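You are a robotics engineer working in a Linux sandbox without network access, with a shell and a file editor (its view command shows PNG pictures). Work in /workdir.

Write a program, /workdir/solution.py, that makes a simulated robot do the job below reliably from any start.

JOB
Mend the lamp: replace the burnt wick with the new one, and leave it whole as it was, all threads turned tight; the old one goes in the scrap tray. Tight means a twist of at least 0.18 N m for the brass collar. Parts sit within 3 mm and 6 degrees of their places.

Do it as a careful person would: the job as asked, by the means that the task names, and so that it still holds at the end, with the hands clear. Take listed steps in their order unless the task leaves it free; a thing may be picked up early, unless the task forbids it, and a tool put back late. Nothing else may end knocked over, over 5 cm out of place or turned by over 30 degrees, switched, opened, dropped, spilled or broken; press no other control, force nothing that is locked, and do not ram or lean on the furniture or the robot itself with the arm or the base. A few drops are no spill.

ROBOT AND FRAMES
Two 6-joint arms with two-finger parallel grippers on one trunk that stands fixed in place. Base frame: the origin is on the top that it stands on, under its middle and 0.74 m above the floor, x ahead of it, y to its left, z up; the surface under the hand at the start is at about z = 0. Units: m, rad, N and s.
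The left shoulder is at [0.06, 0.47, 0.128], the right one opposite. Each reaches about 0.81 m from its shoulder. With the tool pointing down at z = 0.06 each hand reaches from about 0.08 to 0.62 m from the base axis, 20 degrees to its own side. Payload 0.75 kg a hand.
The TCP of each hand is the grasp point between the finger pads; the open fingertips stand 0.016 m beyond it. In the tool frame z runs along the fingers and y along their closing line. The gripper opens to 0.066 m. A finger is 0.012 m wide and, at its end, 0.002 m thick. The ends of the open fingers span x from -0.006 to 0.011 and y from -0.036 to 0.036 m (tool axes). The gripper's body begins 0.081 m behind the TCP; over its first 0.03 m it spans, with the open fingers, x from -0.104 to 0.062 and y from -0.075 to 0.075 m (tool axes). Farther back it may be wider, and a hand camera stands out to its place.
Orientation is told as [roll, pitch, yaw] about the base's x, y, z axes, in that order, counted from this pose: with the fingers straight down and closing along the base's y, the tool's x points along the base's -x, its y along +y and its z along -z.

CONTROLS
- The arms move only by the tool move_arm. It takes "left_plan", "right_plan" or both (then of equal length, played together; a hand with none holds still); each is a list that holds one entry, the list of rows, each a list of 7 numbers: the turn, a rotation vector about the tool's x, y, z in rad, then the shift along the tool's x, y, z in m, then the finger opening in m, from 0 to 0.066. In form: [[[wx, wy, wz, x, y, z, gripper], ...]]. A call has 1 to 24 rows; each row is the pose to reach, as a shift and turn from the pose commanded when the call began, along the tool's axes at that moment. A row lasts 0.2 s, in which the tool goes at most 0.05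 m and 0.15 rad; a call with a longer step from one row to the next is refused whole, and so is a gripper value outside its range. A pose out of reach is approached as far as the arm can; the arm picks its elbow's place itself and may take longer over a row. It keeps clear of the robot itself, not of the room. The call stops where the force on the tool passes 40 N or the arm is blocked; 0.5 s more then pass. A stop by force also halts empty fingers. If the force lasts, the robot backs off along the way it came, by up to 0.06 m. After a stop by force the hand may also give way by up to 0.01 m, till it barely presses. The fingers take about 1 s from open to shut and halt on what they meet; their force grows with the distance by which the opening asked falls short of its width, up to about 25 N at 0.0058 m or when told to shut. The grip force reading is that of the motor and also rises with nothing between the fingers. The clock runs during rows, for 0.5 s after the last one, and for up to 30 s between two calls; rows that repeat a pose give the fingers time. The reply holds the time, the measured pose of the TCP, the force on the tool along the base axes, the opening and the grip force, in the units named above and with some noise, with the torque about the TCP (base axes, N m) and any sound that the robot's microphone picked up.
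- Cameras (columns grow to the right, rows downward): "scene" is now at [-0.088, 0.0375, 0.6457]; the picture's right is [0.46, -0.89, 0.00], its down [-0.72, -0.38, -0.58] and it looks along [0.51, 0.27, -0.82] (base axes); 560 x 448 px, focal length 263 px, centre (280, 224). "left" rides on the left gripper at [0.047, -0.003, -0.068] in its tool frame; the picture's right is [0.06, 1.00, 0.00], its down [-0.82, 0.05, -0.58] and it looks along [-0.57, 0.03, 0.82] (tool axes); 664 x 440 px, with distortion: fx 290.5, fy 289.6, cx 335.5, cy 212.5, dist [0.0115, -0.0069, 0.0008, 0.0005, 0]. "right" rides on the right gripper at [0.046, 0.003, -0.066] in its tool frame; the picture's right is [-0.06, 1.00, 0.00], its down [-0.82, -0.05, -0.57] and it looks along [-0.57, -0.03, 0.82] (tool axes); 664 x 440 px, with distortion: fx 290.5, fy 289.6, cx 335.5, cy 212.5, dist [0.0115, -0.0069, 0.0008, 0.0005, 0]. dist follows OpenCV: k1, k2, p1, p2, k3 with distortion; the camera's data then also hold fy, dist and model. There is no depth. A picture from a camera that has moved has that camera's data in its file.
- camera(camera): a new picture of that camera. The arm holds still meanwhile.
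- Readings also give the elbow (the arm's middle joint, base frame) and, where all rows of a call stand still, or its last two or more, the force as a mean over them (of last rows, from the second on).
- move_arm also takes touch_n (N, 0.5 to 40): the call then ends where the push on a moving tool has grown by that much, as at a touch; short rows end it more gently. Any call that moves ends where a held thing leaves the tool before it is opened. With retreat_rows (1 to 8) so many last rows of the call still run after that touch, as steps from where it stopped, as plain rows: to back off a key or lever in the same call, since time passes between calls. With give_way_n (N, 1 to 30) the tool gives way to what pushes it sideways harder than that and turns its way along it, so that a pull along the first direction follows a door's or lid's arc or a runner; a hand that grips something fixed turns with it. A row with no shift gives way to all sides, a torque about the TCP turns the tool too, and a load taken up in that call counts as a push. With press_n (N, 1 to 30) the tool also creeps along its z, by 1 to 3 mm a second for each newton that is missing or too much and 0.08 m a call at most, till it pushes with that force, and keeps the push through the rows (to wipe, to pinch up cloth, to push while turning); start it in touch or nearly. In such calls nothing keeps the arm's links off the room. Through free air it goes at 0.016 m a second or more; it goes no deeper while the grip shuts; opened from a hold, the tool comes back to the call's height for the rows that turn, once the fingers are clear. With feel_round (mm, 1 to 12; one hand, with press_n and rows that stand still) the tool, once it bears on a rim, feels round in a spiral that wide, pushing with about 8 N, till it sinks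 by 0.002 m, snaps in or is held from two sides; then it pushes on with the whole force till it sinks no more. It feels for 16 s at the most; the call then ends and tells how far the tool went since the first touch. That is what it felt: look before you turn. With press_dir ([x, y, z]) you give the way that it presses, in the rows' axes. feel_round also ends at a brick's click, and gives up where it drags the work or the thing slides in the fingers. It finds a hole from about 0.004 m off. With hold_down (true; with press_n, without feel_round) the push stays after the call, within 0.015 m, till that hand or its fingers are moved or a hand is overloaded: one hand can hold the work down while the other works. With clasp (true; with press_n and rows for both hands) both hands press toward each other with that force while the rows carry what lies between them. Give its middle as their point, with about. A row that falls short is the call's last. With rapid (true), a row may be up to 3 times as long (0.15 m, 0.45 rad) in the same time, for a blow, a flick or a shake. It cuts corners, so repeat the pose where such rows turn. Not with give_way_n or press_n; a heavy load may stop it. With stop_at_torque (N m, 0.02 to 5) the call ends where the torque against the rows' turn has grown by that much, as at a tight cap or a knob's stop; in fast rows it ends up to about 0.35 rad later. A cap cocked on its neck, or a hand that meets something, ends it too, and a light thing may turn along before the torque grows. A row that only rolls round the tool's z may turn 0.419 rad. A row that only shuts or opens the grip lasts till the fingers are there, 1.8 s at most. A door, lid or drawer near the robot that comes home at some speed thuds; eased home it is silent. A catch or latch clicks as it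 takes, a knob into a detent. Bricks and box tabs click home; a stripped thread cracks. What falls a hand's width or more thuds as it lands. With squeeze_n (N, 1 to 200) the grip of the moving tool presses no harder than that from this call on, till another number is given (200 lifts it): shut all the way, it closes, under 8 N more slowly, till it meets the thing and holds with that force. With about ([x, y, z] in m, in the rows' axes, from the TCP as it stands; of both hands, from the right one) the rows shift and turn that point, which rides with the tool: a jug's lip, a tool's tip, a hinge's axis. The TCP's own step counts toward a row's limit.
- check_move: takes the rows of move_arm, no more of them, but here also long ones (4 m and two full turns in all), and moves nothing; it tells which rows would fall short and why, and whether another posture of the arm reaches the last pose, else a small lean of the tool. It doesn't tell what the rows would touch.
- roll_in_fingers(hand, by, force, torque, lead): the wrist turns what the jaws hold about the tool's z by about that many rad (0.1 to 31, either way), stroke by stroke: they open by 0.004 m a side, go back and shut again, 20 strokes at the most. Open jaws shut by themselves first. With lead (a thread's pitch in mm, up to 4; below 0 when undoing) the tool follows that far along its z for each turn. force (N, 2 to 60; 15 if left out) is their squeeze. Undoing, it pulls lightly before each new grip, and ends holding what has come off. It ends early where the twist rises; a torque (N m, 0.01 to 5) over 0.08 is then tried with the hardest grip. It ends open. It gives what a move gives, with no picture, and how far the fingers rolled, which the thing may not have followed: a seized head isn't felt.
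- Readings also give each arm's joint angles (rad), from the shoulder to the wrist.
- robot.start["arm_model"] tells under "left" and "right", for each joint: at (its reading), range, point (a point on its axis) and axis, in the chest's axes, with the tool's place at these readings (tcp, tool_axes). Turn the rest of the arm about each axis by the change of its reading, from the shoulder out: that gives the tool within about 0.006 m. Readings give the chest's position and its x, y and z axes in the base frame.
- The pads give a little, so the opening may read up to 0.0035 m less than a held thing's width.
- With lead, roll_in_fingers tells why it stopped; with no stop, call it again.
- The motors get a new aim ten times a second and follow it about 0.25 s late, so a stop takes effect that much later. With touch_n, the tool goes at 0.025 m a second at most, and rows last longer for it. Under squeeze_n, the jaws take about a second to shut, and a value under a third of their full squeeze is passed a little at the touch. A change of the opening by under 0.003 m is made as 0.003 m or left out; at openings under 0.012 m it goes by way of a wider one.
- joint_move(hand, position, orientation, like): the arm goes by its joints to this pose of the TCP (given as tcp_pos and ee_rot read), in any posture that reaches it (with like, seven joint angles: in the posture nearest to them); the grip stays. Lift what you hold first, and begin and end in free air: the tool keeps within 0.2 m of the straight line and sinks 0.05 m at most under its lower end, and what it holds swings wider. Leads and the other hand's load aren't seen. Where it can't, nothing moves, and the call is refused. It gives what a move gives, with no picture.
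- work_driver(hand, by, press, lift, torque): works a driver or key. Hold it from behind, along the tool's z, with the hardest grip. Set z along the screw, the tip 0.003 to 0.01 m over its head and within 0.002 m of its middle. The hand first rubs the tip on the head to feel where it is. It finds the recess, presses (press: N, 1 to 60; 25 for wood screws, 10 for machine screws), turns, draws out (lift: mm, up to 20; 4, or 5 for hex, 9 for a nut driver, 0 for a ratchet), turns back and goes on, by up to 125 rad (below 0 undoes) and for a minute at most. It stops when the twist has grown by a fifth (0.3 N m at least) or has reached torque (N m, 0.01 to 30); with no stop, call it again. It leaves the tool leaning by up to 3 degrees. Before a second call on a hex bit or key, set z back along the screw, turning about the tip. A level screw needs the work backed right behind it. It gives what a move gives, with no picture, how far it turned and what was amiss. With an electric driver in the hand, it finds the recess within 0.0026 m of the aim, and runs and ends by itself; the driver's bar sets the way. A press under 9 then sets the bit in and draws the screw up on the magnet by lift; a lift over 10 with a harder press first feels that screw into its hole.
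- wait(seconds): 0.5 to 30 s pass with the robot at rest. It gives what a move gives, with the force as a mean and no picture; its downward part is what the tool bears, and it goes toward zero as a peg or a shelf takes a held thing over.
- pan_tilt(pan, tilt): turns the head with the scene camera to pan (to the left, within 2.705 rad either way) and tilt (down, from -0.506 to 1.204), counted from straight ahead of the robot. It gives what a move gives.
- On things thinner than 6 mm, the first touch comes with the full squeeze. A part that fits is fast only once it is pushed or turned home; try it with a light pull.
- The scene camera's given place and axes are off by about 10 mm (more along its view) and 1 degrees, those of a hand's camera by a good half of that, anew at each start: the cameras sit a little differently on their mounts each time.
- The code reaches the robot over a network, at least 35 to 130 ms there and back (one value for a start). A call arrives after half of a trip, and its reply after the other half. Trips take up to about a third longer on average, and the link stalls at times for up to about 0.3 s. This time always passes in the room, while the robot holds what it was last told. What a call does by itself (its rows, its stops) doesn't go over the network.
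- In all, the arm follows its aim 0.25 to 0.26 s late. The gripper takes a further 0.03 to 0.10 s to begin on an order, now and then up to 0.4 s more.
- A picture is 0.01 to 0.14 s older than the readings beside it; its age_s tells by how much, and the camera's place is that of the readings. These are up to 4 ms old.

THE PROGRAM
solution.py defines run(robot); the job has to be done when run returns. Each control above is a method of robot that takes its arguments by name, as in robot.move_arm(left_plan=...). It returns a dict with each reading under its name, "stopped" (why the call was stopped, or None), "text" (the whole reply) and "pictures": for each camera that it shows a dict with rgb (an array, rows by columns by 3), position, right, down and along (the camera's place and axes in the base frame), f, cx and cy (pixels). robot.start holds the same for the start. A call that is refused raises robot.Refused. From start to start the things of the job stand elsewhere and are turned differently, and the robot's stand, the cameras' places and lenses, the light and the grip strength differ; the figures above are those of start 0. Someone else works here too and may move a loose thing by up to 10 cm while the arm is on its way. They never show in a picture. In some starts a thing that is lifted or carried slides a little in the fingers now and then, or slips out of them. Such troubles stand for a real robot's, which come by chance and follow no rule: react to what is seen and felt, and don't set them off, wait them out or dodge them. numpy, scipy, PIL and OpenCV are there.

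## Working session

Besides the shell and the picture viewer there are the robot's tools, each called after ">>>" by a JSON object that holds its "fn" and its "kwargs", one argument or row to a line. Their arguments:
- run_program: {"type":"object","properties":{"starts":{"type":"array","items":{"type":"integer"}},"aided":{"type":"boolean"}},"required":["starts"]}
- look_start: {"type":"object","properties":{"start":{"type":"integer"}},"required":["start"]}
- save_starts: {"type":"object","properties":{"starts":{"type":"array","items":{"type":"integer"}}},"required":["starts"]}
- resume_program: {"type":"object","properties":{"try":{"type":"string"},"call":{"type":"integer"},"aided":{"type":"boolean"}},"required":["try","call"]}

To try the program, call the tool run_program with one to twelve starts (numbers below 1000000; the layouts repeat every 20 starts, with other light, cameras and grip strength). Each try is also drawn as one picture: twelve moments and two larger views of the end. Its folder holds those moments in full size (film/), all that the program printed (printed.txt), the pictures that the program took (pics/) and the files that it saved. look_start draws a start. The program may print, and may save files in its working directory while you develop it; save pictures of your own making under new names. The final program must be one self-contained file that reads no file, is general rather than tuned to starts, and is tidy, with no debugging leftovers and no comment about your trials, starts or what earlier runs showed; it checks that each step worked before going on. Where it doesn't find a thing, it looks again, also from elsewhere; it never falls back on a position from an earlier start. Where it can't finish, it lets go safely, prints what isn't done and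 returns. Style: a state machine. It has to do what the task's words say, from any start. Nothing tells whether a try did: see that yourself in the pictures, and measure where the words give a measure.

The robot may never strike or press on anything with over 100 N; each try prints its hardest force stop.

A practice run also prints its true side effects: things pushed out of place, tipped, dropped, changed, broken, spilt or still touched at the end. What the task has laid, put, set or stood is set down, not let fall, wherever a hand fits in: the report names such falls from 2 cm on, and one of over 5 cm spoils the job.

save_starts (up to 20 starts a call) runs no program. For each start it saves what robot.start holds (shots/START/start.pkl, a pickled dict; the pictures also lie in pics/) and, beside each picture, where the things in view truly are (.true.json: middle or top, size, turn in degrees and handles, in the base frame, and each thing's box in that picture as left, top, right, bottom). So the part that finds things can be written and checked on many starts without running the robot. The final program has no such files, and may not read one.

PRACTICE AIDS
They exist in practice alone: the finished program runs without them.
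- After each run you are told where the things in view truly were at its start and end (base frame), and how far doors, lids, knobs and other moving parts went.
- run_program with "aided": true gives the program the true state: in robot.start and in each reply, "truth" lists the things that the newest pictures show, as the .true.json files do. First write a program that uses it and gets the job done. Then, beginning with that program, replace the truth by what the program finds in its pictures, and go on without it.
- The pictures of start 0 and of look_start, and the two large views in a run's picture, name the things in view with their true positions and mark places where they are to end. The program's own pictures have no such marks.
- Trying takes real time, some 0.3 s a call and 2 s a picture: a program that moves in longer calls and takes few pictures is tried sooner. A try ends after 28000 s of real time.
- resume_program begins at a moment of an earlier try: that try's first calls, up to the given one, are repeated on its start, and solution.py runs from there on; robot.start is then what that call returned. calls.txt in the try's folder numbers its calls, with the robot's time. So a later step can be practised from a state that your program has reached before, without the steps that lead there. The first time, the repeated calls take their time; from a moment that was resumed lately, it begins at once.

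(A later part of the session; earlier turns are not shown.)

```bash
cd /workdir; cat src/a_vision.py
```

```text
import cv2
import numpy as np
from scipy.spatial.transform import Rotation

UP = np.array([0.0, 0.0, 1.0])


# ---------------------------------------------------------------- geometry

def unit(v):
    return v / (np.linalg.norm(v, axis=-1, keepdims=True) + 1e-12)


def turn(vector):
    return Rotation.from_rotvec(vector).as_matrix()


def turn_of(matrix):
    return Rotation.from_matrix(matrix).as_rotvec()


def swing(a, b):
    """The shortest turn that takes direction a to direction b."""
    a, b = unit(a), unit(b)
    normal = np.cross(a, b)
    if np.linalg.norm(normal) < 1e-9 and a @ b < 0:
        return turn(np.pi * unit(np.cross(a, [a[1] + 0.3, a[2] + 0.5, a[0]])))
    return turn(unit(normal) * np.arctan2(np.linalg.norm(normal), a @ b))


def angle(a, b):
    return float(np.arccos(np.clip(unit(a) @ unit(b), -1, 1)))


class Pose:
    """A rigid motion: a turn R, then a shift p."""

    def __init__(self, R=np.eye(3), p=(0, 0, 0)):
        self.R, self.p = np.array(R, float), np.array(p, float)

    def __matmul__(self, other):
        return Pose(self.R @ other.R, self.R @ other.p + self.p)

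    def __call__(self, points):
        return np.asarray(points) @ self.R.T + self.p

    @property
    def inv(self):
        return Pose(self.R.T, -self.R.T @ self.p)

    @property
    def axis(self):
        return self.R[:, 2]

    def shifted(self, by):
        return Pose(self.R, self.p + by)

    def turned(self, R, about):
        return Pose(R @ self.R, R @ (self.p - about) + about)


# ------------------------------------------------------------------ shapes

# What tells the inside of an outline from its outside, as weights on L*a*b*.
NONE, ANY, DARK, RED, YELLOW, BRIGHT = range(6)
CUES = np.array([[0, 0, 0], [0, 0, 0], [-1, 0, 0], [0.2, 1.6, 0.4], [0, 0, 1.6], [1, 0, 0]], np.float32)


class Turned:
    """A turned part. Its profile runs outward and up: radius and height in mm,
    the cue of an outline there, and the cue of a crease that shows on the face."""

    def __init__(self, profile, clear=False):
        rows = np.array([tuple(row) + (NONE,) * (4 - len(row)) for row in profile], float)
        self.rz, self.cue, self.crease = rows[:, :2] / 1000, rows[:, 2].astype(int), rows[:, 3].astype(int)
        self.clear = clear
        run = np.roll(self.rz, -1, 0) - self.rz
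        self.normal = unit(np.c_[run[:, 1], -run[:, 0]])
        self.radius, self.height = self.rz.max(0)
        a = np.linspace(0, 2 * np.pi, 16, endpoint=False)
        self.hull = np.vstack([np.c_[r * np.cos(a), r * np.sin(a), np.full(16, z)] for r, z in self.rz])
        grid = np.zeros((int(self.height * 4000) + 3, int(self.radius * 4000) + 3), np.uint8)
        cv2.fillPoly(grid, [np.int32(np.round(self.rz * 4000)) + [0, 1]], 1)
        self.grid = cv2.erode(grid, np.ones((3, 3), np.uint8)).astype(bool)

    def edges(self, eye, step):
        """Rows of point, tangent, outward normal and cue for the edges that face the eye."""
        rho, bearing, h = np.hypot(eye[0], eye[1]) + 1e-9, np.arctan2(eye[1], eye[0]), eye[2]
        rows = []
        for i, (r, z) in enumerate(self.rz):
            if not (self.cue[i] or self.crease[i]):
                continue
            before, after = self.normal[i - 1], self.normal[i]
            count = max(12, int(2 * np.pi * r / step))
            a = (np.arange(count) + 0.5) * 2 * np.pi / count
            faces = [n[0] * (rho * np.cos(a) - r) + n[1] * (h - z) > 0 for n in (before, after)]
            outline = (faces[0] != faces[1]) & (before[0] * after[1] > before[1] * after[0])
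            cue = np.where(outline, self.cue[i], self.crease[i] * (faces[0] & faces[1]))
            c, s, one = np.cos(a + bearing), np.sin(a + bearing), np.ones(count)
            n = before + after
            rows.append(np.c_[r * c, r * s, z * one, -s, c, 0 * one, n[0] * c, n[0] * s, n[1] * one, cue][cue > 0])
            j = (i + 1) % len(self.rz)
            if not (self.cue[i] and self.cue[j]) or after[0] < 1e-3:
                continue
            cosine = (r + after[1] * (z - h) / after[0]) / rho
            if abs(cosine) >= 1:
                continue
            for a in bearing + np.arccos(cosine) * np.array([1, -1]):
                lift = np.array([[np.cos(a), np.sin(a), 0], [0, 0, 1]])
                start, run = self.rz[i] @ lift, (self.rz[j] - self.rz[i]) @ lift
                count = int(round(np.linalg.norm(np.cross(run, unit(eye - start))) / step))
                share = (np.arange(count) + 0.5) / max(count, 1)
                rest = np.r_[unit(run), after @ lift, self.cue[i]]
                rows.append(np.c_[start + np.outer(share, run), np.tile(rest, (count, 1))])
        return np.vstack(rows) if rows else np.zeros((0, 10))

    def hides(self, points, eye):
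        """Which of the points lie behind this part, seen from the eye."""
        if self.clear or not len(points):
            return np.zeros(len(points), bool)
        t = np.r_[np.arange(0.0015, 0.02, 0.00075), np.arange(0.02, 0.2, 0.0015)]
        ray = points[:, None] + unit(eye - points)[:, None] * t[:, None]
        r = (np.hypot(ray[..., 0], ray[..., 1]) * 4000 + 0.5).astype(int)
        z = np.floor(ray[..., 2] * 4000 + 1.5).astype(int)
        near = (r < self.grid.shape[1]) & (z >= 0) & (z < self.grid.shape[0])
        near &= t < np.linalg.norm(eye - points, axis=1)[:, None]
        return (near & self.grid[z * near, r * near]).any(1)


class Stack:
    """Turned parts on one axis, each at its height. Screens only hide what lies behind them."""

    def __init__(self, *layers, screens=()):
        self.layers, self.screens = layers, tuple(screens)
        self.radius = max(part.radius for part, _ in layers)
        self.height = max(part.height + z for part, z in layers)

    def edges(self, eye, step):
        rows = [part.edges(eye - z * UP, step) for part, z in self.layers]
        for block, (_, z) in zip(rows, self.layers):
            block[:, 2] += z
        rows = np.vstack(rows)
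        for part, z in self.layers + self.screens:
            rows = rows[~part.hides(rows[:, :3] - z * UP, eye - z * UP)]
        return rows


class Lines:
    """Straight edges, each as start, end, outward normal (mm) and cue."""

    def __init__(self, lines):
        self.lines = [(np.array(a) / 1000, np.array(b) / 1000, n, cue) for a, b, n, cue in lines]

    def edges(self, eye, step):
        rows = []
        for a, b, normal, cue in self.lines:
            count = max(3, int(np.linalg.norm(b - a) / step))
            share = (np.arange(count) + 0.5) / count
            rows.append(np.c_[a + np.outer(share, b - a), np.tile(np.r_[unit(b - a), normal, cue], (count, 1))])
        return np.vstack(rows)


# ---------------------------------------------------------------- pictures

class Picture:
    """One picture. Points are given in the camera's axes (right, down, along)."""

    def __init__(self, data):
        self.rgb = np.ascontiguousarray(data["rgb"], np.uint8)
        self.size = np.array(self.rgb.shape[1::-1])
        self.f = np.array([data["f"], data.get("fy", data["f"])], float)
        self.centre = np.array([data["cx"], data["cy"]], float)
        self.dist = np.array(data.get("dist", np.zeros(5)), float)
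        u, _, v = np.linalg.svd(np.array([data["right"], data["down"], data["along"]], float).T)
        self.pose = Pose(u @ v, data["position"])
        lab = cv2.cvtColor(self.rgb.astype(np.float32) / 255, cv2.COLOR_RGB2Lab)
        self.lab = cv2.GaussianBlur(lab, (0, 0), 0.7)
        self.free = np.ones(self.rgb.shape[:2], np.uint8)
        self.slot = None

    def pixels(self, points):
        depth = np.maximum(points[..., 2], 1e-3)
        x, y = points[..., 0] / depth, points[..., 1] / depth
        k1, k2, p1, p2, k3 = self.dist
        r2 = np.minimum(x * x + y * y, 3.0)
        radial = 1 + r2 * (k1 + r2 * (k2 + r2 * k3))
        return self.centre + self.f * np.stack([x * radial + 2 * p1 * x * y + p2 * (r2 + 2 * x * x),
                                                y * radial + 2 * p2 * x * y + p1 * (r2 + 2 * y * y)], -1)

    def rays(self, pixels):
        K = np.array([[self.f[0], 0, self.centre[0]], [0, self.f[1], self.centre[1]], [0, 0, 1]])
        flat = cv2.undistortPoints(np.asarray(pixels, float).reshape(-1, 1, 2), K, self.dist).reshape(-1, 2)
        return np.c_[flat, np.ones(len(flat))]

    def sample(self, pixels, image=None):
        at = pixels.astype(np.float32)
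        return cv2.remap(self.lab if image is None else image, at[..., 0], at[..., 1], cv2.INTER_LINEAR,
                         borderMode=cv2.BORDER_REPLICATE)

    def frames(self, pixels):
        return ((pixels > 3) & (pixels < self.size - 4)).all(-1)

    def shows(self, pixels):
        at = np.clip(np.round(pixels), 0, self.size - 1).astype(int)
        return self.frames(pixels) & (self.free[at[..., 1], at[..., 0]] > 0)

    def cover(self, points, margin=3):
        """Leave out what lies behind the convex hull of these points."""
        hull = cv2.convexHull(np.int32(np.clip(self.pixels(points), -3000, 3000)))
        cv2.fillConvexPoly(self.free, hull, 0)
        cv2.polylines(self.free, [hull], True, 0, 2 * margin)

    def trace(self, model, pose, spacing=3.0, masked=True):
        """The model's visible edges: points, pixels, outward normals and cues."""
        eye = pose.inv.p
        distance = max(np.linalg.norm(eye - UP * getattr(model, "height", 0) / 2), 0.05)
        rows = model.edges(eye, spacing * distance / self.f[0])
        points = pose(rows[:, :3])
        at = self.pixels(points)
        along = unit(self.pixels(points + 1e-4 * rows[:, 3:6] @ pose.R.T) - at)
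        normal = np.c_[along[:, 1], -along[:, 0]]
        outward = ((self.pixels(points + 1e-4 * rows[:, 6:9] @ pose.R.T) - at) * normal).sum(1)
        normal *= np.where(outward < 0, -1, 1)[:, None]
        keep = self.shows(at) if masked else self.frames(at)
        if self.slot:
            tool, gap = self.slot
            inside = tool.inv(points)
            keep |= (np.abs(inside[:, 1]) < gap / 2) & (inside[:, 2] < 0.016) & self.frames(at)
        keep &= points[:, 2] > 0.01
        return points[keep], at[keep], normal[keep], rows[keep, 9].astype(int)

    def snap(self, at, normal, cue, reach):
        """Offset along the normal to the likeliest edge near each pixel, and its contrast."""
        t = np.arange(-2 * reach - 2, 2 * reach + 2.01, 0.5)
        line = at[:, None] + normal[:, None] * t[:, None]
        side = 1.2 * np.c_[-normal[:, 1], normal[:, 0]][:, None]
        colour = (self.sample(line - side) + self.sample(line) + self.sample(line + side)) / 3
        fall, t = colour[:, :-2] - colour[:, 2:], t[1:-1]
        contrast = np.linalg.norm(fall, axis=2)
        signed = np.einsum("ntc,nc->nt", fall, CUES[cue])
        contrast = np.where((cue == ANY)[:, None], contrast, np.clip(2 * signed, 0, contrast))
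        peak = (contrast[:, 1:-1] >= contrast[:, :-2]) & (contrast[:, 1:-1] > contrast[:, 2:])
        merit = peak * np.sqrt(contrast[:, 1:-1]) * np.exp(-0.5 * (t[1:-1] / reach) ** 2)
        best, row = merit.argmax(1) + 1, np.arange(len(at))
        a, b, c = (contrast[row, best + k] for k in (-1, 0, 1))
        found = merit.max(1) > 0
        return (t[best] + 0.25 * (a - c) / np.minimum(a - 2 * b + c, -1e-6)) * found, b * found


class Fit:
    """A model's pose in a picture. Support is the share of its edges that the picture bears out."""

    def __init__(self, pose, support=0.0, count=0, strain=0.0):
        self.pose, self.support, self.count, self.strain = pose, support, count, strain
        self.merit = support * min(1.0, count / 40) - 0.01 * strain


def refine(picture, model, pose, guess, pivot, shift, tilt, reaches=(3, 2, 1.5, 1, 1)):
    """Draw the model's edges onto the picture's. The guess holds it softly: its
    pivot to within shift, and its axes to within tilt."""
    stiffness = np.r_[np.ones(3) / tilt ** 2, np.ones(3) / shift ** 2]

    def strayed():
        return np.r_[turn_of(pose.R @ guess.R.T), pose(pivot) - guess(pivot)]

    for reach in reaches + (None,):
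        points, at, normal, cue = picture.trace(model, pose)
        if len(at) < 12:
            return Fit(pose)
        offset, contrast = picture.snap(at, normal, cue, reach or 1)
        trust = contrast ** 2 / (contrast ** 2 + 4)
        if reach is None:
            support = float(np.mean(trust * np.exp(-0.5 * (offset / 0.7) ** 2)))
            return Fit(pose, support, len(at), float(strayed() ** 2 @ stiffness))
        slope = normal * picture.f / points[:, 2:]
        slope = np.c_[slope, -(slope * points[:, :2]).sum(1) / points[:, 2]]
        J = np.c_[np.cross(points - pose(pivot), slope), slope]
        x, away = np.zeros(6), strayed()
        for _ in range(6):
            weight = trust / (1 + ((offset - J @ x) / (0.5 * reach)) ** 2) / reach ** 2
            x = np.linalg.solve(J.T @ (J * weight[:, None]) + np.diag(stiffness),
                                J.T @ (weight * offset) - stiffness * away)
        pose = pose.turned(turn(x[:3]), pose(pivot)).shifted(x[3:])


def edge_maps(picture, aim, focal, half):
    """Look along aim with a new focal length and rate, for every cue and each of
    16 directions, how well an edge of that kind shows at each pixel."""
    u = np.arange(-half, half + 1) / focal
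    rays = np.stack(np.broadcast_arrays(u[None, :], u[:, None], 1.0), -1)
    at = picture.pixels(rays @ aim.T)
    smooth = cv2.GaussianBlur(picture.lab, (0, 0), max(0.3, 0.55 * picture.f[0] / focal))
    colour = picture.sample(at, smooth)
    gx, gy = (cv2.Sobel(colour, cv2.CV_32F, k, 1 - k) / 8 for k in (1, 0))
    total = (gx * gx + gy * gy).sum(2) + 4
    shown = picture.shows(at)
    maps = np.zeros((len(CUES), 16) + total.shape, np.float32)
    for k in range(16):
        fall = -(np.float32(np.cos(k * np.pi / 8)) * gx + np.float32(np.sin(k * np.pi / 8)) * gy)
        energy = (fall * fall).sum(2)
        rating = np.clip(4 * energy / (total - 3.99) - 3, 0, 1) * energy / total
        for cue in range(1, len(CUES)):
            sign = 1 if cue == ANY else np.clip(2 * (fall @ CUES[cue]) / np.sqrt(energy + 1e-6), 0, 1)
            maps[cue, k] = np.where(shown, rating * sign, 0.25)
        maps[:, k] = [0.5 * (m + cv2.dilate(m, np.ones((3, 3), np.uint8))) for m in maps[:, k]]
    return maps


def template(points, normal, cue, aim, most):
    """Some of the traced edge points, with their directions in the maps that look along aim."""
    pick = np.linspace(0, len(points) - 1, min(len(points), most)).astype(int)
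    flat = points[pick] @ aim
    along = np.c_[-normal[pick, 1], normal[pick, 0], np.zeros(len(pick))] @ aim
    along = along[:, :2] - flat[:, :2] / flat[:, 2:] * along[:, 2:]
    return points[pick], np.round(np.arctan2(-along[:, 0], along[:, 1]) * 8 / np.pi).astype(int) % 16, cue[pick]


def locate(picture, model, guess, shift, tilt, slide=None):
    """Find a turned model near a guess of its pose. The guess may be off by about
    shift (m) and tilt (rad), and across the view by slide (m)."""
    slide = slide or shift
    pivot = UP * model.height / 2
    middle = guess(pivot)
    distance = np.linalg.norm(middle)
    points, _, normal, cue = picture.trace(model, guess, 2.0)
    if len(points) < 12:
        return Fit(guess)
    aim = swing(UP, middle)
    flat = points @ aim
    span = np.abs(flat[:, :2] / flat[:, 2:]).max()
    focal = min(picture.f[0] * 0.8, 45 / span)
    window = int(np.clip(2.5 * slide / distance * focal, 3, 60))
    half = int(1.5 * span * focal) + window + 6
    maps = np.lib.stride_tricks.sliding_window_view(edge_maps(picture, aim, focal, half), (2 * window + 1,) * 2, (2, 3))
    points, heading, cue = template(points, normal, cue, aim, 140)
    arms = points - middle

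    def steps(extent, per_pixel):
        count = min(int(extent / per_pixel / 1.5 + 0.5), 6)
        return np.linspace(-extent, extent, 2 * count + 1) if count else [0.0]

    lever = np.percentile(np.abs(arms @ aim[:, 2]), 90) + 1e-3
    leans = steps(2 * tilt, distance / focal / lever)
    u = np.arange(-window, window + 1) / focal * distance / slide
    penalty = 0.004 * (u[:, None] ** 2 + u[None, :] ** 2)
    trials = []
    for a in leans:
        for b in leans:
            lean = turn(guess.R @ [a, b, 0])
            leaning = arms @ lean.T @ aim
            for depth in steps(2.5 * shift, distance / focal / span):
                seen = leaning + UP * (distance + depth)
                at = np.round(seen[:, :2] / np.maximum(seen[:, 2:], 0.01) * focal).astype(int)
                at = np.clip(at + half - window, 0, 2 * (half - window))
                score = maps[cue, heading, at[:, 1], at[:, 0]].mean(0) - penalty
                row, col = np.unravel_index(score.argmax(), score.shape)
                cost = 0.004 * ((a * a + b * b) / tilt ** 2 + (depth / shift) ** 2)
                trials.append((score[row, col] - cost, lean, depth, (col - window) / focal, (row - window) / focal))
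    trials.sort(key=lambda trial: -trial[0])
    starts, fits = [], []
    for _, lean, depth, x, y in trials[:60]:
        aside = swing(middle, aim @ [x, y, 1])
        pose = guess.turned(lean, middle).shifted(aim[:, 2] * depth).turned(aside, np.zeros(3))
        marks = picture.pixels(pose(np.array([[0, 0, 0], [0, 0, model.height], [model.radius, 0, pivot[2]]])))
        if len(starts) < 4 and all(np.abs(marks - other).max() > 3 for other in starts):
            starts.append(marks)
            fits.append(refine(picture, model, pose, guess, pivot, max(shift, slide), tilt))
    fits.append(refine(picture, model, guess, guess, pivot, max(shift, slide), tilt))
    best = max(fits, key=lambda fit: fit.merit).pose
    for lean in 0.03 * np.array([[1, 0, 0], [-1, 0, 0], [0, 1, 0], [0, -1, 0]]):
        pose = best.turned(turn(best.R @ lean), best(pivot))
        fits.append(refine(picture, model, pose, guess, pivot, max(shift, slide), tilt, (2, 1.5, 1, 1)))
    return max(fits, key=lambda fit: fit.merit)


def search(picture, camera, model, rests, centre, radius):
    """Fits of a thing that rests on the table, in one of the given ways, within
    radius of centre. The best comes first."""
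    view, size = camera.inv, max(model.height, 2 * model.radius)
    distance = np.linalg.norm(view(centre))
    focal = min(picture.f[0], 50 * distance / size)
    aim = swing(UP, view(centre))
    half = int(min(focal * (1.3 * radius + size) / distance, 1.1 * focal))
    maps = edge_maps(picture, aim, focal, half)
    cell = 0.14 * distance
    u = np.arange(-cell / 2, cell / 2, 1.2 * distance / focal)
    shifts = np.stack(np.meshgrid(u, u, [0]), -1).reshape(-1, 3) @ view.R.T
    u = cell * np.arange(-int(radius / cell + 0.5), int(radius / cell + 0.5) + 1)
    trials = []
    for offset in np.stack(np.meshgrid(u, u, [0]), -1).reshape(-1, 3):
        if np.linalg.norm(offset) > radius + cell / 2:
            continue
        for rest in rests:
            pose = view @ rest.shifted(centre * [1, 1, 0] + offset)
            points, _, normal, cue = picture.trace(model, pose, 2.0, masked=False)
            if len(points) < 12:
                continue
            points, heading, cue = template(points, normal, cue, aim, 60)
            seen = (points + shifts[:, None]) @ aim
            at = np.clip(np.round(seen[..., :2] / np.maximum(seen[..., 2:], 0.01) * focal) + half, 0, 2 * half)
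            score = maps[cue, heading, at[..., 1].astype(int), at[..., 0].astype(int)].mean(1)
            trials.append((score.max(), pose.shifted(shifts[score.argmax()])))
    trials.sort(key=lambda trial: -trial[0])
    pivot, starts = UP * model.height / 2, []
    for _, pose in trials[:80]:
        if len(starts) < 8 and all(np.linalg.norm(pose(pivot) - other(pivot)) > size / 3
                                   or angle(pose.axis, other.axis) > 1 for other in starts):
            starts.append(pose)
    fits = [refine(picture, model, pose, pose, pivot, 0.02 * distance, 0.06, (2, 1.5, 1, 1)) for pose in starts]
    return sorted(fits, key=lambda fit: -fit.merit)


def plan_view(picture, camera, centre, radius, height):
    """The picture laid onto a level plane in 3 mm cells: their places, colours and whether they show."""
    u = np.arange(-radius, radius, 0.003)
    places = np.stack(np.broadcast_arrays(centre[0] + u[:, None], centre[1] + u[None, :], height), -1)
    seen = camera.inv(places)
    at = picture.pixels(seen)
    return places, picture.sample(at), picture.shows(at) & (seen[..., 2] > 0.3 * np.linalg.norm(seen, axis=2))


def find_red(picture, camera, centre, radius):
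    """The middle of the broadest patch of the scrap tray's red, if it has the tray's size."""
    places, colour, shown = plan_view(picture, camera, centre, radius, 0.015)
    light, a, b = colour.transpose(2, 0, 1)
    red = (shown & (a > 4 + 0.45 * light) & (a > 0.9 * b)).astype(np.uint8)
    red = cv2.morphologyEx(red, cv2.MORPH_CLOSE, np.ones((5, 5), np.uint8))
    red = cv2.morphologyEx(red, cv2.MORPH_OPEN, np.ones((3, 3), np.uint8))
    count, labels = cv2.connectedComponents(red)
    best = (0, None)
    for patch in (places[labels == label][:, :2] for label in range(1, count)):
        middle, size, _ = cv2.minAreaRect(np.float32(patch * 1000))
        if 90 < min(size) < 135 and 125 < max(size) < 180 and len(patch) > best[0]:
            best = (len(patch), np.r_[middle, 0] / 1000)
    return best[1]
```

```bash
cd /workdir; cat src/b_shapes.py src/c_kin.py dev/dbg.py dev/build.py dev/log.sh dev/common.py dev/t12.py dev/t27.py; ls runs | tail; ls runs/016_start1 | head -30
```

```text
from a_vision import *


# ------------------------------------------------------- the lamp and hands

BASE = Turned([(0, 0, NONE), (66, 0, DARK), (66, 6.5, DARK), (40, 12, NONE), (14, 22, NONE), (14, 34, NONE),
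               (29.8, 37.4, RED), (41.9, 44.9, RED), (47.2, 50.8, RED), (51, 60.3, RED), (49.9, 66, RED),
               (46.1, 74.6, RED), (41.4, 80.1, RED), (18, 86, YELLOW), (18, 98, YELLOW), (17.2, 100, YELLOW),
               (11.1, 100, ANY, ANY), (11, 70, NONE), (0, 70, NONE)])
COLLAR = Turned([(19, 0, NONE), (23, 0, NONE), (23, 13, NONE), (27, 14.6, YELLOW), (28.4, 15.9, YELLOW),
                 (26.6, 17, NONE), (27.5, 28, YELLOW), (26.5, 28, ANY, ANY), (24.7, 25.8, ANY), (24.7, 16, NONE, ANY),
                 (12.5, 16, NONE, ANY), (12, 19, NONE), (11, 21, NONE), (8.8, 20.8, ANY, ANY), (8.8, 13, NONE),
                 (19, 13, NONE)])
CONE = Turned([(0, 0, NONE), (17.5, 0, ANY), (17.5, 24.5, ANY, ANY), (11, 35, ANY), (8.9, 35, ANY, ANY), (8, 30, NONE),
               (0, 30, NONE)])
CHIMNEY = Turned([(22, 0, NONE), (24, 0, NONE), (23.7, 14, ANY), (28.3, 38.4, ANY), (29, 54.8, ANY), (26.3, 64.5, ANY),
                  (17.4, 91.7, ANY), (18.6, 135, ANY, ANY), (16.4, 135, ANY, ANY), (15.4, 92, NONE), (27, 53, NONE),
                  (22, 14, NONE)], clear=True)
NEW_WICK, OLD_WICK = (
    Turned([(0, 0, NONE), (7.4, 0, YELLOW), (8.5, 2.2, YELLOW), (8.5, 28, YELLOW), (16, 28.5, YELLOW), (16, 31, ANY),
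            (7.5, 31, tube), (7.5, 60, tube), (6.2, 60, tip), (6.2, 66.5, tip), (4.9, 68, tip), (0, 68, NONE)])
    for tube, tip in ((YELLOW, ANY), (DARK, DARK)))


def finger_edges(gap):
    """The straight edges of both fingers in the tool's axes."""
    lines = []
    for side in (-1, 1):
        y = side * gap * 500
        lines += [((6.5, y, 16), (-3.1, y, 16), (0, -side, 1), DARK),
                  ((-3.1, y, 16), (-14.6, y, -52), (-1, -side, 0), DARK),
                  ((7.6, y + side, 14.1), (19.2, y + side * 13.1, -31.9), (1, side, 0), DARK)]
    return Lines(lines)


def finger_blocks(gap):
    """Convex blocks that make up both fingers, as corner points in the tool's axes."""
    blade = [(7, 0, 16), (-3.1, 0, 16), (7, 1, 16), (22, 0, -44), (22, 16, -44), (-16, 0, -60), (-16, 16, -44)]
    knuckle = [(x, y, z) for x, z in ((22, -42), (28, -48), (30.5, -55), (28, -62), (-16, -60)) for y in (0, 30)]
    return [(np.array(block) / 1000 + [0, gap / 2, 0]) * [1, side, 1] for block in (blade, knuckle) for side in (-1, 1)]


def find_fingers(picture, guess, gap):
    """Where the tool truly lies in the axes of its camera."""
    model = finger_edges(gap)
    light = cv2.GaussianBlur(np.log(picture.lab[..., 0] + 10), (0, 0), 2.5)
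    slope = np.dstack([cv2.Sobel(light, cv2.CV_32F, k, 1 - k) for k in (1, 0)]) / 8
    slope /= np.linalg.norm(slope, axis=2, keepdims=True) + 0.04
    points, _, normal, _ = picture.trace(model, guess, 6)
    across, deep = np.arange(-0.015, 0.0151, 0.001), np.arange(-0.022, 0.0221, 0.002)
    shifts = np.stack(np.meshgrid(across, across, deep), -1).reshape(-1, 3)
    score = (picture.sample(picture.pixels(points + shifts[:, None]), slope) * normal).sum(2).mean(1)
    return refine(picture, model, guess.shifted(shifts[score.argmax()]), guess, np.zeros(3), 0.006, 0.012,
                  (4, 3, 2, 1.5, 1, 1))
from b_shapes import *


# -------------------------------------------------------------------- arms

TOOL_DOWN = np.diag([-1.0, 1.0, -1.0])


def tool_pose(reply, side):
    return Pose(Rotation.from_euler("xyz", reply[side + "_ee_rot"]).as_matrix() @ TOOL_DOWN, reply[side + "_tcp_pos"])


def twist(start, end):
    """The shift and turn, in base axes, that take one pose to another."""
    return np.r_[end.p - start.p, turn_of(end.R @ start.R.T)]


def twisted(pose, by):
    return Pose(turn(by[3:]) @ pose.R, pose.p + by[:3])


class Chain:
    """The joints of one arm."""

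    def __init__(self, start, side):
        model = start["arm_model"][side]
        chest = Pose(np.array(start["chest axes"], float).T, start["chest position"])
        self.used = [i for i, axis in enumerate(model["axis"]) if np.any(axis)]
        self.rest = np.array(model["at"])[self.used]
        self.limits = np.array(model["range"])[self.used]
        self.points = chest(np.array(model["point"])[self.used])
        self.axes = unit(np.array(model["axis"])[self.used]) @ chest.R.T
        u, _, v = np.linalg.svd(np.array(model["tool_axes"]).T)
        self.tool = chest @ Pose(u @ v, model["tcp"])
        self.shoulder = self.points[1]

    def forward(self, angles):
        """The tool's pose, its Jacobian and the joints' places."""
        carried, points, axes = Pose(), [], []
        for point, axis, by in zip(self.points, self.axes, angles - self.rest):
            points.append(carried(point))
            axes.append(carried.R @ axis)
            carried = carried.turned(turn(axes[-1] * by), points[-1])
        tool = carried @ self.tool
        return tool, np.r_[np.cross(axes, tool.p - np.array(points)).T, np.array(axes).T], np.array(points)

    def solve(self, goal, angles):
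        """Joint angles near the given ones that reach the goal, or None."""
        for _ in range(60):
            tool, J, _ = self.forward(angles)
            miss = twist(tool, goal)
            if np.abs(miss).max() < 1e-5:
                return angles
            step = np.linalg.solve(J.T @ J + 1e-5 * np.eye(len(angles)), J.T @ miss)
            angles = np.clip(angles + step * min(1, 0.3 / np.abs(step).max()), *self.limits.T)
        return None
import pickle,sys,traceback
np.set_printoptions(suppress=True,linewidth=200,precision=1,floatmode='fixed')
SHORT={'oil lamp base':'BASE','brass collar':'COL','flame cone':'CONE','glass chimney':'CHIM','new wick':'NEW','burnt wick':'OLD','scrap tray':'TRAY'}
class Spy:
    def __init__(s,r,n=0): s._r=r; s.start=r.start; s.Refused=r.Refused; s.n=n; s.views=0; s.truth={}; s.job=None; s.last=None
    def __getattr__(s,name):
        if name.startswith('__'): raise AttributeError(name)
        def call(**kw):
            s.n+=1; r=getattr(s._r,name)(**kw); t=r.get('time',getattr(s,'_t',0) if '_t' in s.__dict__ else 0); s.dt=t-s.__dict__.get('_t',0); s._t=t
            t=[l for l in r['text'].split('\n') if l.strip() and not l.startswith(('left_','right_','chest','head','left joints','right joints','time','taken'))]
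            t=[l for l in t if not l.startswith('stopped')]
            if t and name!='camera': print('   TEXT',s.n,t)
            ch=[]
            for x in r.get('truth',[]) or []:
                if x['name'] in SHORT and 'centre' in x:
                    v=(tuple(int(round(c*1000)) for c in x['centre'][:2]),int(round(x['foot_top_z'][0]*1000)),int(x['yaw']),int(x['tilt']))
                    if s.truth.get(x['name'])!=v: ch.append('%s%s z%d y%d t%d'%(SHORT[x['name']],*v))
                    s.truth[x['name']]=v
            s.changes=' | '.join(ch)
            if name=='camera' and ch: print('      TRUE',s.changes)
            return r
        return call
_send=Hand.send
def send(h,commands,**o):
    try: return _send(h,commands,**o)
    finally:
        who=[f.name for f in traceback.extract_stack()[:-1] if f.name not in('run','<module>','follow','move','send','_run_code','_run_module_as_main','run_path','_run_module_code','wrapped')][-2:]
        print(f"  {h.robot.n} {h.side[0]} {'.'.join(who)} n={len(commands)} p={h.pose.p*1000} ax={np.degrees(h.pose.axis[:2])} s={h.spin:.2f} gap={h.gap*1000:.1f} b={h.bearing:.1f} tz={h.torque[2]:.2f} {(h.reply['stopped'] or '')[:60]} {o or ''}",('| '+h.robot.changes) if h.robot.changes else '')
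Hand.send=send
_look=Hand.look
def look(h):
    pic=_look(h); r=h.robot; r.last=h
    pic.rec=dict(rgb=pic.rgb,free=np.packbits(pic.free),f=pic.f,centre=pic.centre,dist=pic.dist,cam=(h.camera.R,h.camera.p),mount=(h.mount.R,h.mount.p),gap=h.gap,fits=[],tag=str(r.n),n=r.n)
    return pic
Hand.look=look
NAMES={id(v):k for k,v in globals().items() if isinstance(v,Turned)}
_locate=locate
def locate(picture,model,guess,shift,tilt,slide=None):
    F=_locate(picture,model,guess,shift,tilt,slide)
    if hasattr(picture,'rec'):
        cam=Pose(*picture.rec['cam']); w=cam@F.pose; d=(w.p-(cam@guess).p)
        print(f"      [{picture.rec['n']}] {NAMES[id(model.layers[0][0])]} m={F.merit:.2f} s={F.support:.2f} n={F.count} at={w.p*1000} d={d*1000} tilt={np.degrees(w.axis[:2])}")
        picture.rec['fits'].append(([(NAMES[id(a)],z) for a,z in model.layers],[(NAMES[id(a)],z) for a,z in model.screens],(F.pose.R,F.pose.p),(guess.R,guess.p),F.merit))
        pickle.dump(picture.rec,open(f"v{picture.rec['n']:03d}.pkl",'wb'))
    return F
class P(pickle.Pickler):
    def persistent_id(s,o):
        if isinstance(o,Spy): return 'robot'
        if isinstance(o,Part): return [k for k,v in globals().items() if v is o][0]
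    def reducer_override(s,o):
        if isinstance(o,(Pose,Hand,Chain,Picture,Mender)): return dict,(dict(CLS=type(o).__name__,**{k:v for k,v in o.__dict__.items()}),)
        return NotImplemented
def revive(o):
    if isinstance(o,dict) and 'CLS' in o:
        x=object.__new__(globals()[o['CLS']]); x.__dict__.update({k:revive(v) for k,v in o.items() if k!='CLS'}); return x
    if isinstance(o,dict): return {k:revive(v) for k,v in o.items()}
    if isinstance(o,list): return [revive(v) for v in o]
    return o
def save(job): P(open(f'job{job.robot.n:03d}.pkl','wb')).dump(job)
def restore(robot,path):
    class U(pickle.Unpickler):
        def persistent_load(s,k): return robot if k=='robot' else globals()[k]
    return revive(U(open(path,'rb')).load())
def begin(robot):
    if RESUME:
        spy=Spy(robot,int(RESUME[-7:-4])); return restore(spy,'/workdir/runs/'+RESUME)
    return Mender(Spy(robot))

_refine=refine
def refine(picture,model,pose,guess,pivot,shift,tilt,*a):
    F=_refine(picture,model,pose,guess,pivot,shift,tilt,*a)
    if sys._getframe(1).f_code.co_name=='see_load':
        cam=Pose(*picture.rec['cam']); w=cam@F.pose
        print(f"      [{picture.rec['n']}] kept s={F.support:.2f} at={w.p*1000} d={(w.p-(cam@guess).p)*1000} tilt={np.degrees(w.axis[:2])}")
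    return F
_find_red=find_red
def find_red(picture,*a):
    r=_find_red(picture,*a); print('      RED',None if r is None else r*1000); return r
def run(robot):
    job=begin(robot); state=job.decide
    while state:
        try:
            if state.__name__!='decide': print('STATE',state.__name__,'call',job.robot.n); save(job)
            state=state()
        except (Trouble,robot.Refused) as trouble:
            print('TROUBLE',job.robot.n,trouble); save(job)
            state=job.recover(trouble)
RESUME=None

def LOG(h,surprise,heading,moved,n):
    pickle.dump((h.robot.n,h.side,h.angles,surprise,heading,moved,n,h.doubt.copy(),h.force,h.radius(h.pose.p),h.pose.p[2],h.robot.dt),open('arm.pkl','ab'))
import sys,glob,re
parts=sorted(glob.glob('/workdir/src/[a-z]_*.py'))
if len(sys.argv)>1 and sys.argv[1].startswith('upto='):
    parts=[p for p in parts if p.split('/')[-1][0]<=sys.argv[1][5]]; sys.argv.pop(1)
out=''
for p in parts+sys.argv[1:]:
    s=open(p).read(); s=re.sub(r'^from [a-z]_\w+ import \*\n','',s,flags=re.M)
    out+=('\n\n' if out else '')+s.strip('\n')+'\n'
open('/workdir/solution.py','w').write(out)
#!/bin/bash
# log.sh run from to : compact lines between call numbers
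python3 - "$@" <<'PY'
import sys,re
lo,hi=int(sys.argv[2]),int(sys.argv[3]); n=0; w=int(sys.argv[4]) if len(sys.argv)>4 else 170
for l in open(f'/workdir/runs/{sys.argv[1]}/printed.txt'):
    m=re.match(r'\s+\[?(\d+)\]? ',l)
    if m: n=int(m.group(1))
    if lo<=n<=hi: print(re.sub(r'\{.*\}','',re.sub(r' +',' ',l.rstrip())).replace('[ ','[')[:w])
PY
import sys,json,pickle,glob,os
sys.path.insert(0,'/workdir/src')
from a_vision import *
np.set_printoptions(suppress=True,linewidth=200,precision=3)
R0=np.diag([-1.,1,-1])
def rpy2R(r): return Rotation.from_euler('xyz', r).as_matrix() @ R0
def load(path):
    path=path[:-4] if path.endswith('.png') else path
    j=json.load(open(path+'.json')); j['rgb']=cv2.imread(path+'.png')[:,:,::-1].copy(); return Picture(j)
def draw(pic,items,s=2,mask=False):
    im=(255*(pic.rgb[:,:,::-1]/255.)**0.7).astype(np.uint8)
    if mask: im[pic.free==0]=im[pic.free==0]//2+np.array([60,0,60],np.uint8)
    im=cv2.resize(im,None,fx=s,fy=s,interpolation=cv2.INTER_CUBIC)
    for model,pose in items:
        _,at,n,cue=pic.trace(model,pose)
        if not len(at): continue
        off,c=pic.snap(at,n,cue,1)
        for u,o,k in zip(at,off,c): cv2.circle(im,tuple(np.int32(((u+.5)*s-.5)*16)),12,(0,255,0) if abs(o)<0.8 and k>1.5 else (255,0,255),-1,cv2.LINE_AA,4)
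    return im
def grid(ims,cols,out='/workdir/pics/m.png'):
    h=max(i.shape[0] for i in ims); w=max(i.shape[1] for i in ims)
    ims=[np.pad(i,((0,h-i.shape[0]),(0,w-i.shape[1]),(0,0))) for i in ims]
    while len(ims)%cols: ims.append(np.zeros_like(ims[0]))
    cv2.imwrite(out,np.vstack([np.hstack(ims[i:i+cols]) for i in range(0,len(ims),cols)]))
def view(path):
    v=pickle.load(open(path,'rb')); R=v['cam'][0]
    pic=Picture(dict(rgb=v['rgb'],f=v['f'][0],fy=v['f'][1],cx=v['centre'][0],cy=v['centre'][1],dist=v['dist'],right=R[:,0],down=R[:,1],along=R[:,2],position=v['cam'][1]))
    pic.free=np.unpackbits(v['free'])[:pic.free.size].reshape(pic.free.shape).copy()
    v['mount']=Pose(*v['mount'])
    for k in ('pose','guess'):
        if k in v: v[k]=Pose(*v[k])
    return pic,v
from common import *
D=sys.argv[1]; ims=[]
for k in sys.argv[2:]:
    pic,v=view(f'{D}/v{int(k):03d}.pkl'); im=draw(pic,[])[:600,400:940].copy(); cv2.putText(im,k+v['tag'],(4,14),0,0.5,(0,255,0),1); ims.append(im)
grid(ims,3)
from common import *
from e_job import *
import time
for k in sys.argv[2:]:
    pic,v=view(f'{sys.argv[1]}/v{int(k):03d}.pkl'); pic.slot=(v['mount'],v['gap']); cam=Pose(*v['cam'])
    for L,S,pose,guess,m in v['fits']:
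        model=Stack(*[(globals()[a],z) for a,z in L],screens=[(globals()[a],z) for a,z in S])
        t=time.time(); F=locate(pic,model,Pose(*guess),0.003,0.03); print(k,L[0][0],round(m,2),'->',round(F.merit,2),(cam@F.pose).p*1000,np.degrees((cam@F.pose).axis[:2]),round(time.time()-t,2))
013_start0
013_start1
013_start2
013_start3
013_start4
013_start5
014_start1
015_start1
016_start1
016_start2
arm.pkl
calls.txt
film
film.png
job000.pkl
job002.pkl
job014.pkl
job026.pkl
job039.pkl
job053.pkl
job102.pkl
job115.pkl
job126.pkl
job141.pkl
job154.pkl
job170.pkl
job183.pkl
job214.pkl
job224.pkl
job257.pkl
job315.pkl
job324.pkl
job350.pkl
job362.pkl
job390.pkl
pics
printed.txt
solution.py
v005.pkl
v008.pkl
```

View /workdir/runs/016_start1/film.png

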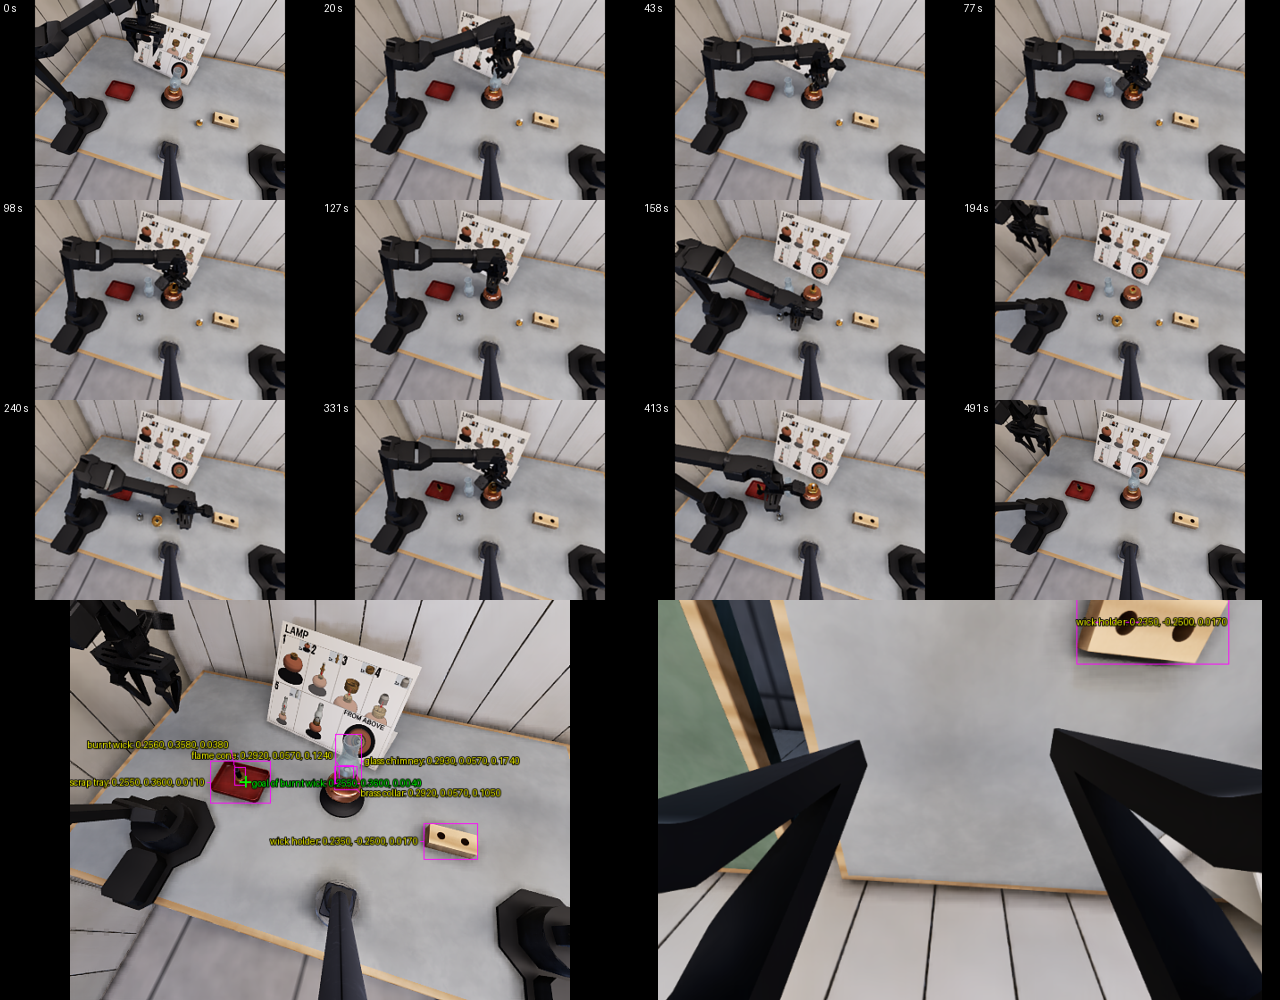

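```bash
cd /workdir; grep -E "STATE|TROUBLE" runs/016_start1/printed.txt | tr '\n' ';'; echo; dev/log.sh 016_start1 50 102 150
```

```text
STATE survey call 0;STATE lift_off call 2;STATE park call 14;STATE lift_off call 26;STATE park call 39;STATE unscrew call 53;STATE park call 102;STATE lift_off call 115;STATE scrap call 126;STATE pick_up call 141;STATE pass_on call 154;STATE pick_up call 170;STATE fit call 183;STATE pick_up call 214;STATE fit call 224;STATE tighten call 257;STATE pick_up call 315;STATE fit call 324;STATE pick_up call 350;STATE fit call 362;STATE finish call 390;
 50 l let_go.relax n=1 p=[119.6 183.7 31.7] ax=[-0.1 0.3] s=0.00 gap=34.0 b=-5.6 tz=0.01
 51 l let_go.open n=1 p=[119.7 183.6 31.7] ax=[-0.1 0.3] s=0.00 gap=50.0 b=-4.4 tz=0.01
 52 l stand.let_go n=4 p=[118.6 183.4 68.5] ax=[-0.3 0.3] s=0.00 gap=50.0 b=-8.8 tz=-0.01
 [53] CONE m=0.70 s=0.70 n=165 at=[119.5 184.4 -1.4] d=[-0.1 -0.1 -1.0] tilt=[-0.5 -0.1]
STATE unscrew call 53
 54 l reach_for.travel n=6 p=[118.5 180.6 171.5] ax=[-0.4 0.1] s=0.01 gap=65.9 b=-9.6 tz=0.03
 55 l reach_for.travel n=8 p=[285.8 48.0 190.4] ax=[0.0 0.3] s=-0.01 gap=65.9 b=-1.4 tz=-0.01
 56 l reach_for.travel n=1 p=[284.3 42.9 189.7] ax=[-0.0 -0.3] s=0.00 gap=65.9 b=-2.6 tz=0.02
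 [57] BASE m=0.79 s=0.79 n=152 at=[284.1 45.7 0.3] d=[-0.9 0.3 -0.2] tilt=[0.1 -0.2]
 [57] COLLAR m=0.72 s=0.73 n=381 at=[284.4 45.1 91.5] d=[0.2 -0.3 0.2] tilt=[0.3 -0.6]
 58 l reach_for.settle n=2 p=[284.6 46.4 159.2] ax=[-0.1 0.1] s=0.00 gap=65.9 b=-1.1 tz=0.03
 59 l unscrew.reach_for n=6 p=[284.6 45.4 112.4] ax=[-0.0 0.1] s=0.00 gap=65.9 b=-0.4 tz=-0.01
 [60] BASE m=0.75 s=0.75 n=144 at=[284.9 45.1 1.0] d=[0.8 -1.1 1.0] tilt=[-0.0 0.1]
 [60] COLLAR m=0.78 s=0.78 n=600 at=[285.0 44.8 92.1] d=[0.1 -0.4 -0.1] tilt=[0.1 -0.2]
 61 l wind_up.roll n=7 p=[284.0 46.6 106.8] ax=[0.0 0.4] s=-2.60 gap=65.9 b=-0.7 tz=0.03
 [62] BASE m=0.74 s=0.74 n=155 at=[282.7 48.6 0.7] d=[-2.0 3.0 0.0] tilt=[0.2 -0.5]
 [62] COLLAR m=0.72 s=0.72 n=618 at=[282.7 47.7 91.6] d=[-0.3 -0.0 -0.2] tilt=[-0.2 -0.5]
 63 l wind_up.settle n=1 p=[282.9 44.0 108.8] ax=[-0.2 -0.4] s=-2.61 gap=65.9 b=-4.3 tz=0.00
 64 l wind_up.settle n=1 p=[282.6 46.1 111.0] ax=[-0.1 0.0] s=-2.60 gap=65.9 b=-5.9 tz=0.01
 [65] BASE m=0.78 s=0.78 n=142 at=[283.5 45.7 0.5] d=[-0.1 -0.3 -0.1] tilt=[0.1 -0.0]
 [65] COLLAR m=0.71 s=0.72 n=604 at=[283.1 45.7 91.5] d=[-0.5 0.1 0.1] tilt=[-0.3 0.2]
 66 l shut.relax n=1 p=[283.0 46.3 111.3] ax=[0.1 0.1] s=-2.60 gap=65.9 b=-3.3 tz=0.00
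 67 l wind_up.shut n=1 p=[282.6 46.2 111.3] ax=[0.1 -0.0] s=-2.60 gap=55.2 b=-2.9 tz=-0.04 
 68 l loosen.press n=1 p=[282.7 46.2 111.2] ax=[0.2 -0.2] s=-2.60 gap=55.2 b=8.3 tz=0.03
 69 l loosen.roll n=4 p=[282.6 46.0 111.2] ax=[0.2 -0.2] s=-2.46 gap=55.2 b=7.8 tz=-0.05 | COL(295, 50) z91 y-82 t0
 70 l loosen.twist_felt n=3 p=[282.6 46.0 111.2] ax=[0.2 -0.2] s=-2.46 gap=55.2 b=7.8 tz=-0.02
 71 l loosen.relax n=1 p=[282.5 46.0 111.3] ax=[0.3 -0.3] s=-2.45 gap=55.2 b=-1.7 tz=0.01
 72 l unscrew.roll n=21 p=[282.9 49.6 112.3] ax=[0.2 0.3] s=2.59 gap=55.2 b=1.5 tz=-0.01 | COL(294, 53) z92 y-153 t0 | OLD(294, 53) z72 y-90 t0 | BASE
 [73] BASE m=0.76 s=0.76 n=143 at=[283.0 48.4 0.3] d=[-0.8 2.9 -0.2] tilt=[-0.1 0.0]
 [73] COLLAR m=0.65 s=0.65 n=608 at=[282.9 48.9 93.0] d=[-0.1 0.5 1.8] tilt=[-0.1 0.3]
 74 l unscrew.open n=1 p=[282.5 49.1 112.4] ax=[0.1 0.2] s=2.59 gap=65.9 b=-2.5 tz=0.01
 75 l wind_up.roll n=13 p=[282.9 48.1 112.3] ax=[0.2 0.0] s=-2.59 gap=65.9 b=-3.5 tz=0.03
 [76] BASE m=0.75 s=0.75 n=154 at=[282.2 48.2 0.5] d=[-0.6 -0.3 0.2] tilt=[-0.0 0.0]
 [76] COLLAR m=0.71 s=0.71 n=612 at=[281.8 48.2 93.0] d=[-0.3 -0.0 -0.2] tilt=[-0.3 0.1]
 77 l shut.relax n=1 p=[282.0 48.1 112.4] ax=[0.2 0.0] s=-2.59 gap=65.9 b=-3.8 tz=-0.02
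 78 l wind_up.shut n=1 p=[281.6 47.9 112.3] ax=[0.3 0.1] s=-2.59 gap=55.2 b=-3.4 tz=-0.06  | COL(294, 53) z92 y-154 t0
 79 l unscrew.roll n=21 p=[282.7 50.1 113.6] ax=[0.2 0.4] s=2.59 gap=55.2 b=0.6 tz=-0.06 | COL(293, 54) z94 y143 t0 | OLD(293, 54) z72 y-89 t0 | BASE(
 [80] BASE m=0.78 s=0.78 n=145 at=[282.9 49.9 0.4] d=[0.7 1.7 0.0] tilt=[-0.1 -0.1]
 [80] COLLAR m=0.69 s=0.69 n=614 at=[282.7 50.2 94.7] d=[-0.0 0.4 1.7] tilt=[-0.2 0.2]
 81 l unscrew.open n=1 p=[281.2 48.9 113.5] ax=[0.3 0.4] s=2.61 gap=65.9 b=-3.3 tz=0.03 | COL(293, 54) z94 y144 t0
 82 l wind_up.roll n=14 p=[281.2 48.0 113.2] ax=[0.3 0.1] s=-2.60 gap=65.9 b=-3.5 tz=-0.04
 [83] BASE m=0.78 s=0.78 n=147 at=[282.0 49.3 0.5] d=[-0.7 -0.5 0.1] tilt=[-0.0 0.1]
 [83] COLLAR m=0.69 s=0.69 n=639 at=[281.6 49.4 94.6] d=[-0.4 0.0 -0.1] tilt=[-0.3 0.2]
 84 l wind_up.settle n=1 p=[280.8 50.4 113.2] ax=[-0.1 0.6] s=-2.60 gap=65.9 b=-2.2 tz=-0.01
 85 l wind_up.settle n=1 p=[282.0 50.5 112.8] ax=[-0.2 0.1] s=-2.60 gap=65.9 b=-2.1 tz=0.03
 86 l wind_up.settle n=1 p=[281.9 49.8 113.9] ax=[-0.1 0.1] s=-2.60 gap=65.9 b=-8.3 tz=-0.01
 [87] BASE m=0.76 s=0.76 n=144 at=[281.9 49.7 0.1] d=[-0.1 0.3 -0.4] tilt=[-0.1 0.0]
 [87] COLLAR m=0.68 s=0.68 n=633 at=[281.4 49.8 94.3] d=[-0.4 0.0 0.1] tilt=[-0.3 0.1]
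 88 l shut.relax n=1 p=[282.2 49.8 114.1] ax=[0.0 -0.0] s=-2.60 gap=65.9 b=-1.6 tz=0.03
 89 l wind_up.shut n=1 p=[281.8 49.5 113.9] ax=[0.0 -0.0] s=-2.60 gap=55.0 b=-2.9 tz=-0.01  | COL(293, 54) z94 y143 t0
 90 l unscrew.roll n=21 p=[282.3 48.8 115.5] ax=[0.1 -0.3] s=2.59 gap=54.0 b=-3.8 tz=-0.01 | COL(293, 55) z96 y76 t0 | OLD(293, 55) z72 y-89 t0 | BASE
 [91] BASE m=0.78 s=0.78 n=165 at=[282.3 50.7 0.6] d=[0.4 0.9 0.5] tilt=[-0.0 0.2]
 [91] COLLAR m=0.68 s=0.69 n=604 at=[282.2 51.2 96.5] d=[0.0 0.2 1.7] tilt=[-0.1 0.3]
 92 l unscrew.open n=1 p=[282.8 49.4 115.5] ax=[0.3 -0.0] s=2.60 gap=65.9 b=-5.1 tz=0.01
 93 l wind_up.roll n=14 p=[281.5 49.9 115.3] ax=[-0.1 0.1] s=-2.60 gap=65.9 b=-2.8 tz=-0.03
 [94] BASE m=0.78 s=0.78 n=145 at=[281.5 50.2 0.4] d=[-0.7 -0.8 -0.1] tilt=[0.1 0.1]
 [94] COLLAR m=0.69 s=0.69 n=647 at=[281.2 50.4 96.4] d=[-0.4 0.0 -0.0] tilt=[-0.3 0.2]
 95 l shut.relax n=1 p=[281.9 50.1 115.5] ax=[0.1 0.1] s=-2.60 gap=65.9 b=-4.6 tz=0.01
 96 l wind_up.shut n=1 p=[282.0 50.5 115.5] ax=[0.0 0.1] s=-2.60 gap=53.8 b=-3.3 tz=0.01 
 97 l unscrew.roll n=21 p=[282.5 50.1 116.5] ax=[0.1 -0.0] s=2.60 gap=53.8 b=1.1 tz=-0.01 | COL(293, 55) z97 y14 t0
 [98] BASE m=0.79 s=0.79 n=158 at=[282.1 51.0 0.2] d=[0.5 0.6 -0.3] tilt=[-0.0 -0.0]
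 [98] COLLAR m=0.68 s=0.68 n=619 at=[282.4 51.0 97.3] d=[0.3 0.0 1.2] tilt=[-0.1 0.4]
 99 l unscrew n=3 p=[282.0 50.6 118.1] ax=[0.0 0.1] s=2.60 gap=53.8 b=-9.3 tz=-0.02 | COL(293, 55) z99 y14 t0
 [100] BASE m=0.78 s=0.78 n=151 at=[281.9 50.9 -0.2] d=[-0.1 -0.1 -0.4] tilt=[-0.1 0.0]
 [100] COLLAR m=0.71 s=0.71 n=619 at=[281.8 51.6 98.9] d=[-0.1 0.7 2.0] tilt=[-0.0 0.1]
 101 l unscrew.draw_out n=7 p=[281.0 51.7 170.7] ax=[-0.1 0.4] s=2.60 gap=53.8 b=-9.5 tz=0.02 | COL(292, 57) z151 y14 t0
 102 l unscrew.roll n=11 p=[281.8 51.0 176.4] ax=[0.2 0.1] s=0.01 gap=53.8 b=-6.4 tz=-0.01 | COL(293, 56) z157 y-134 t0
STATE park call 102
```

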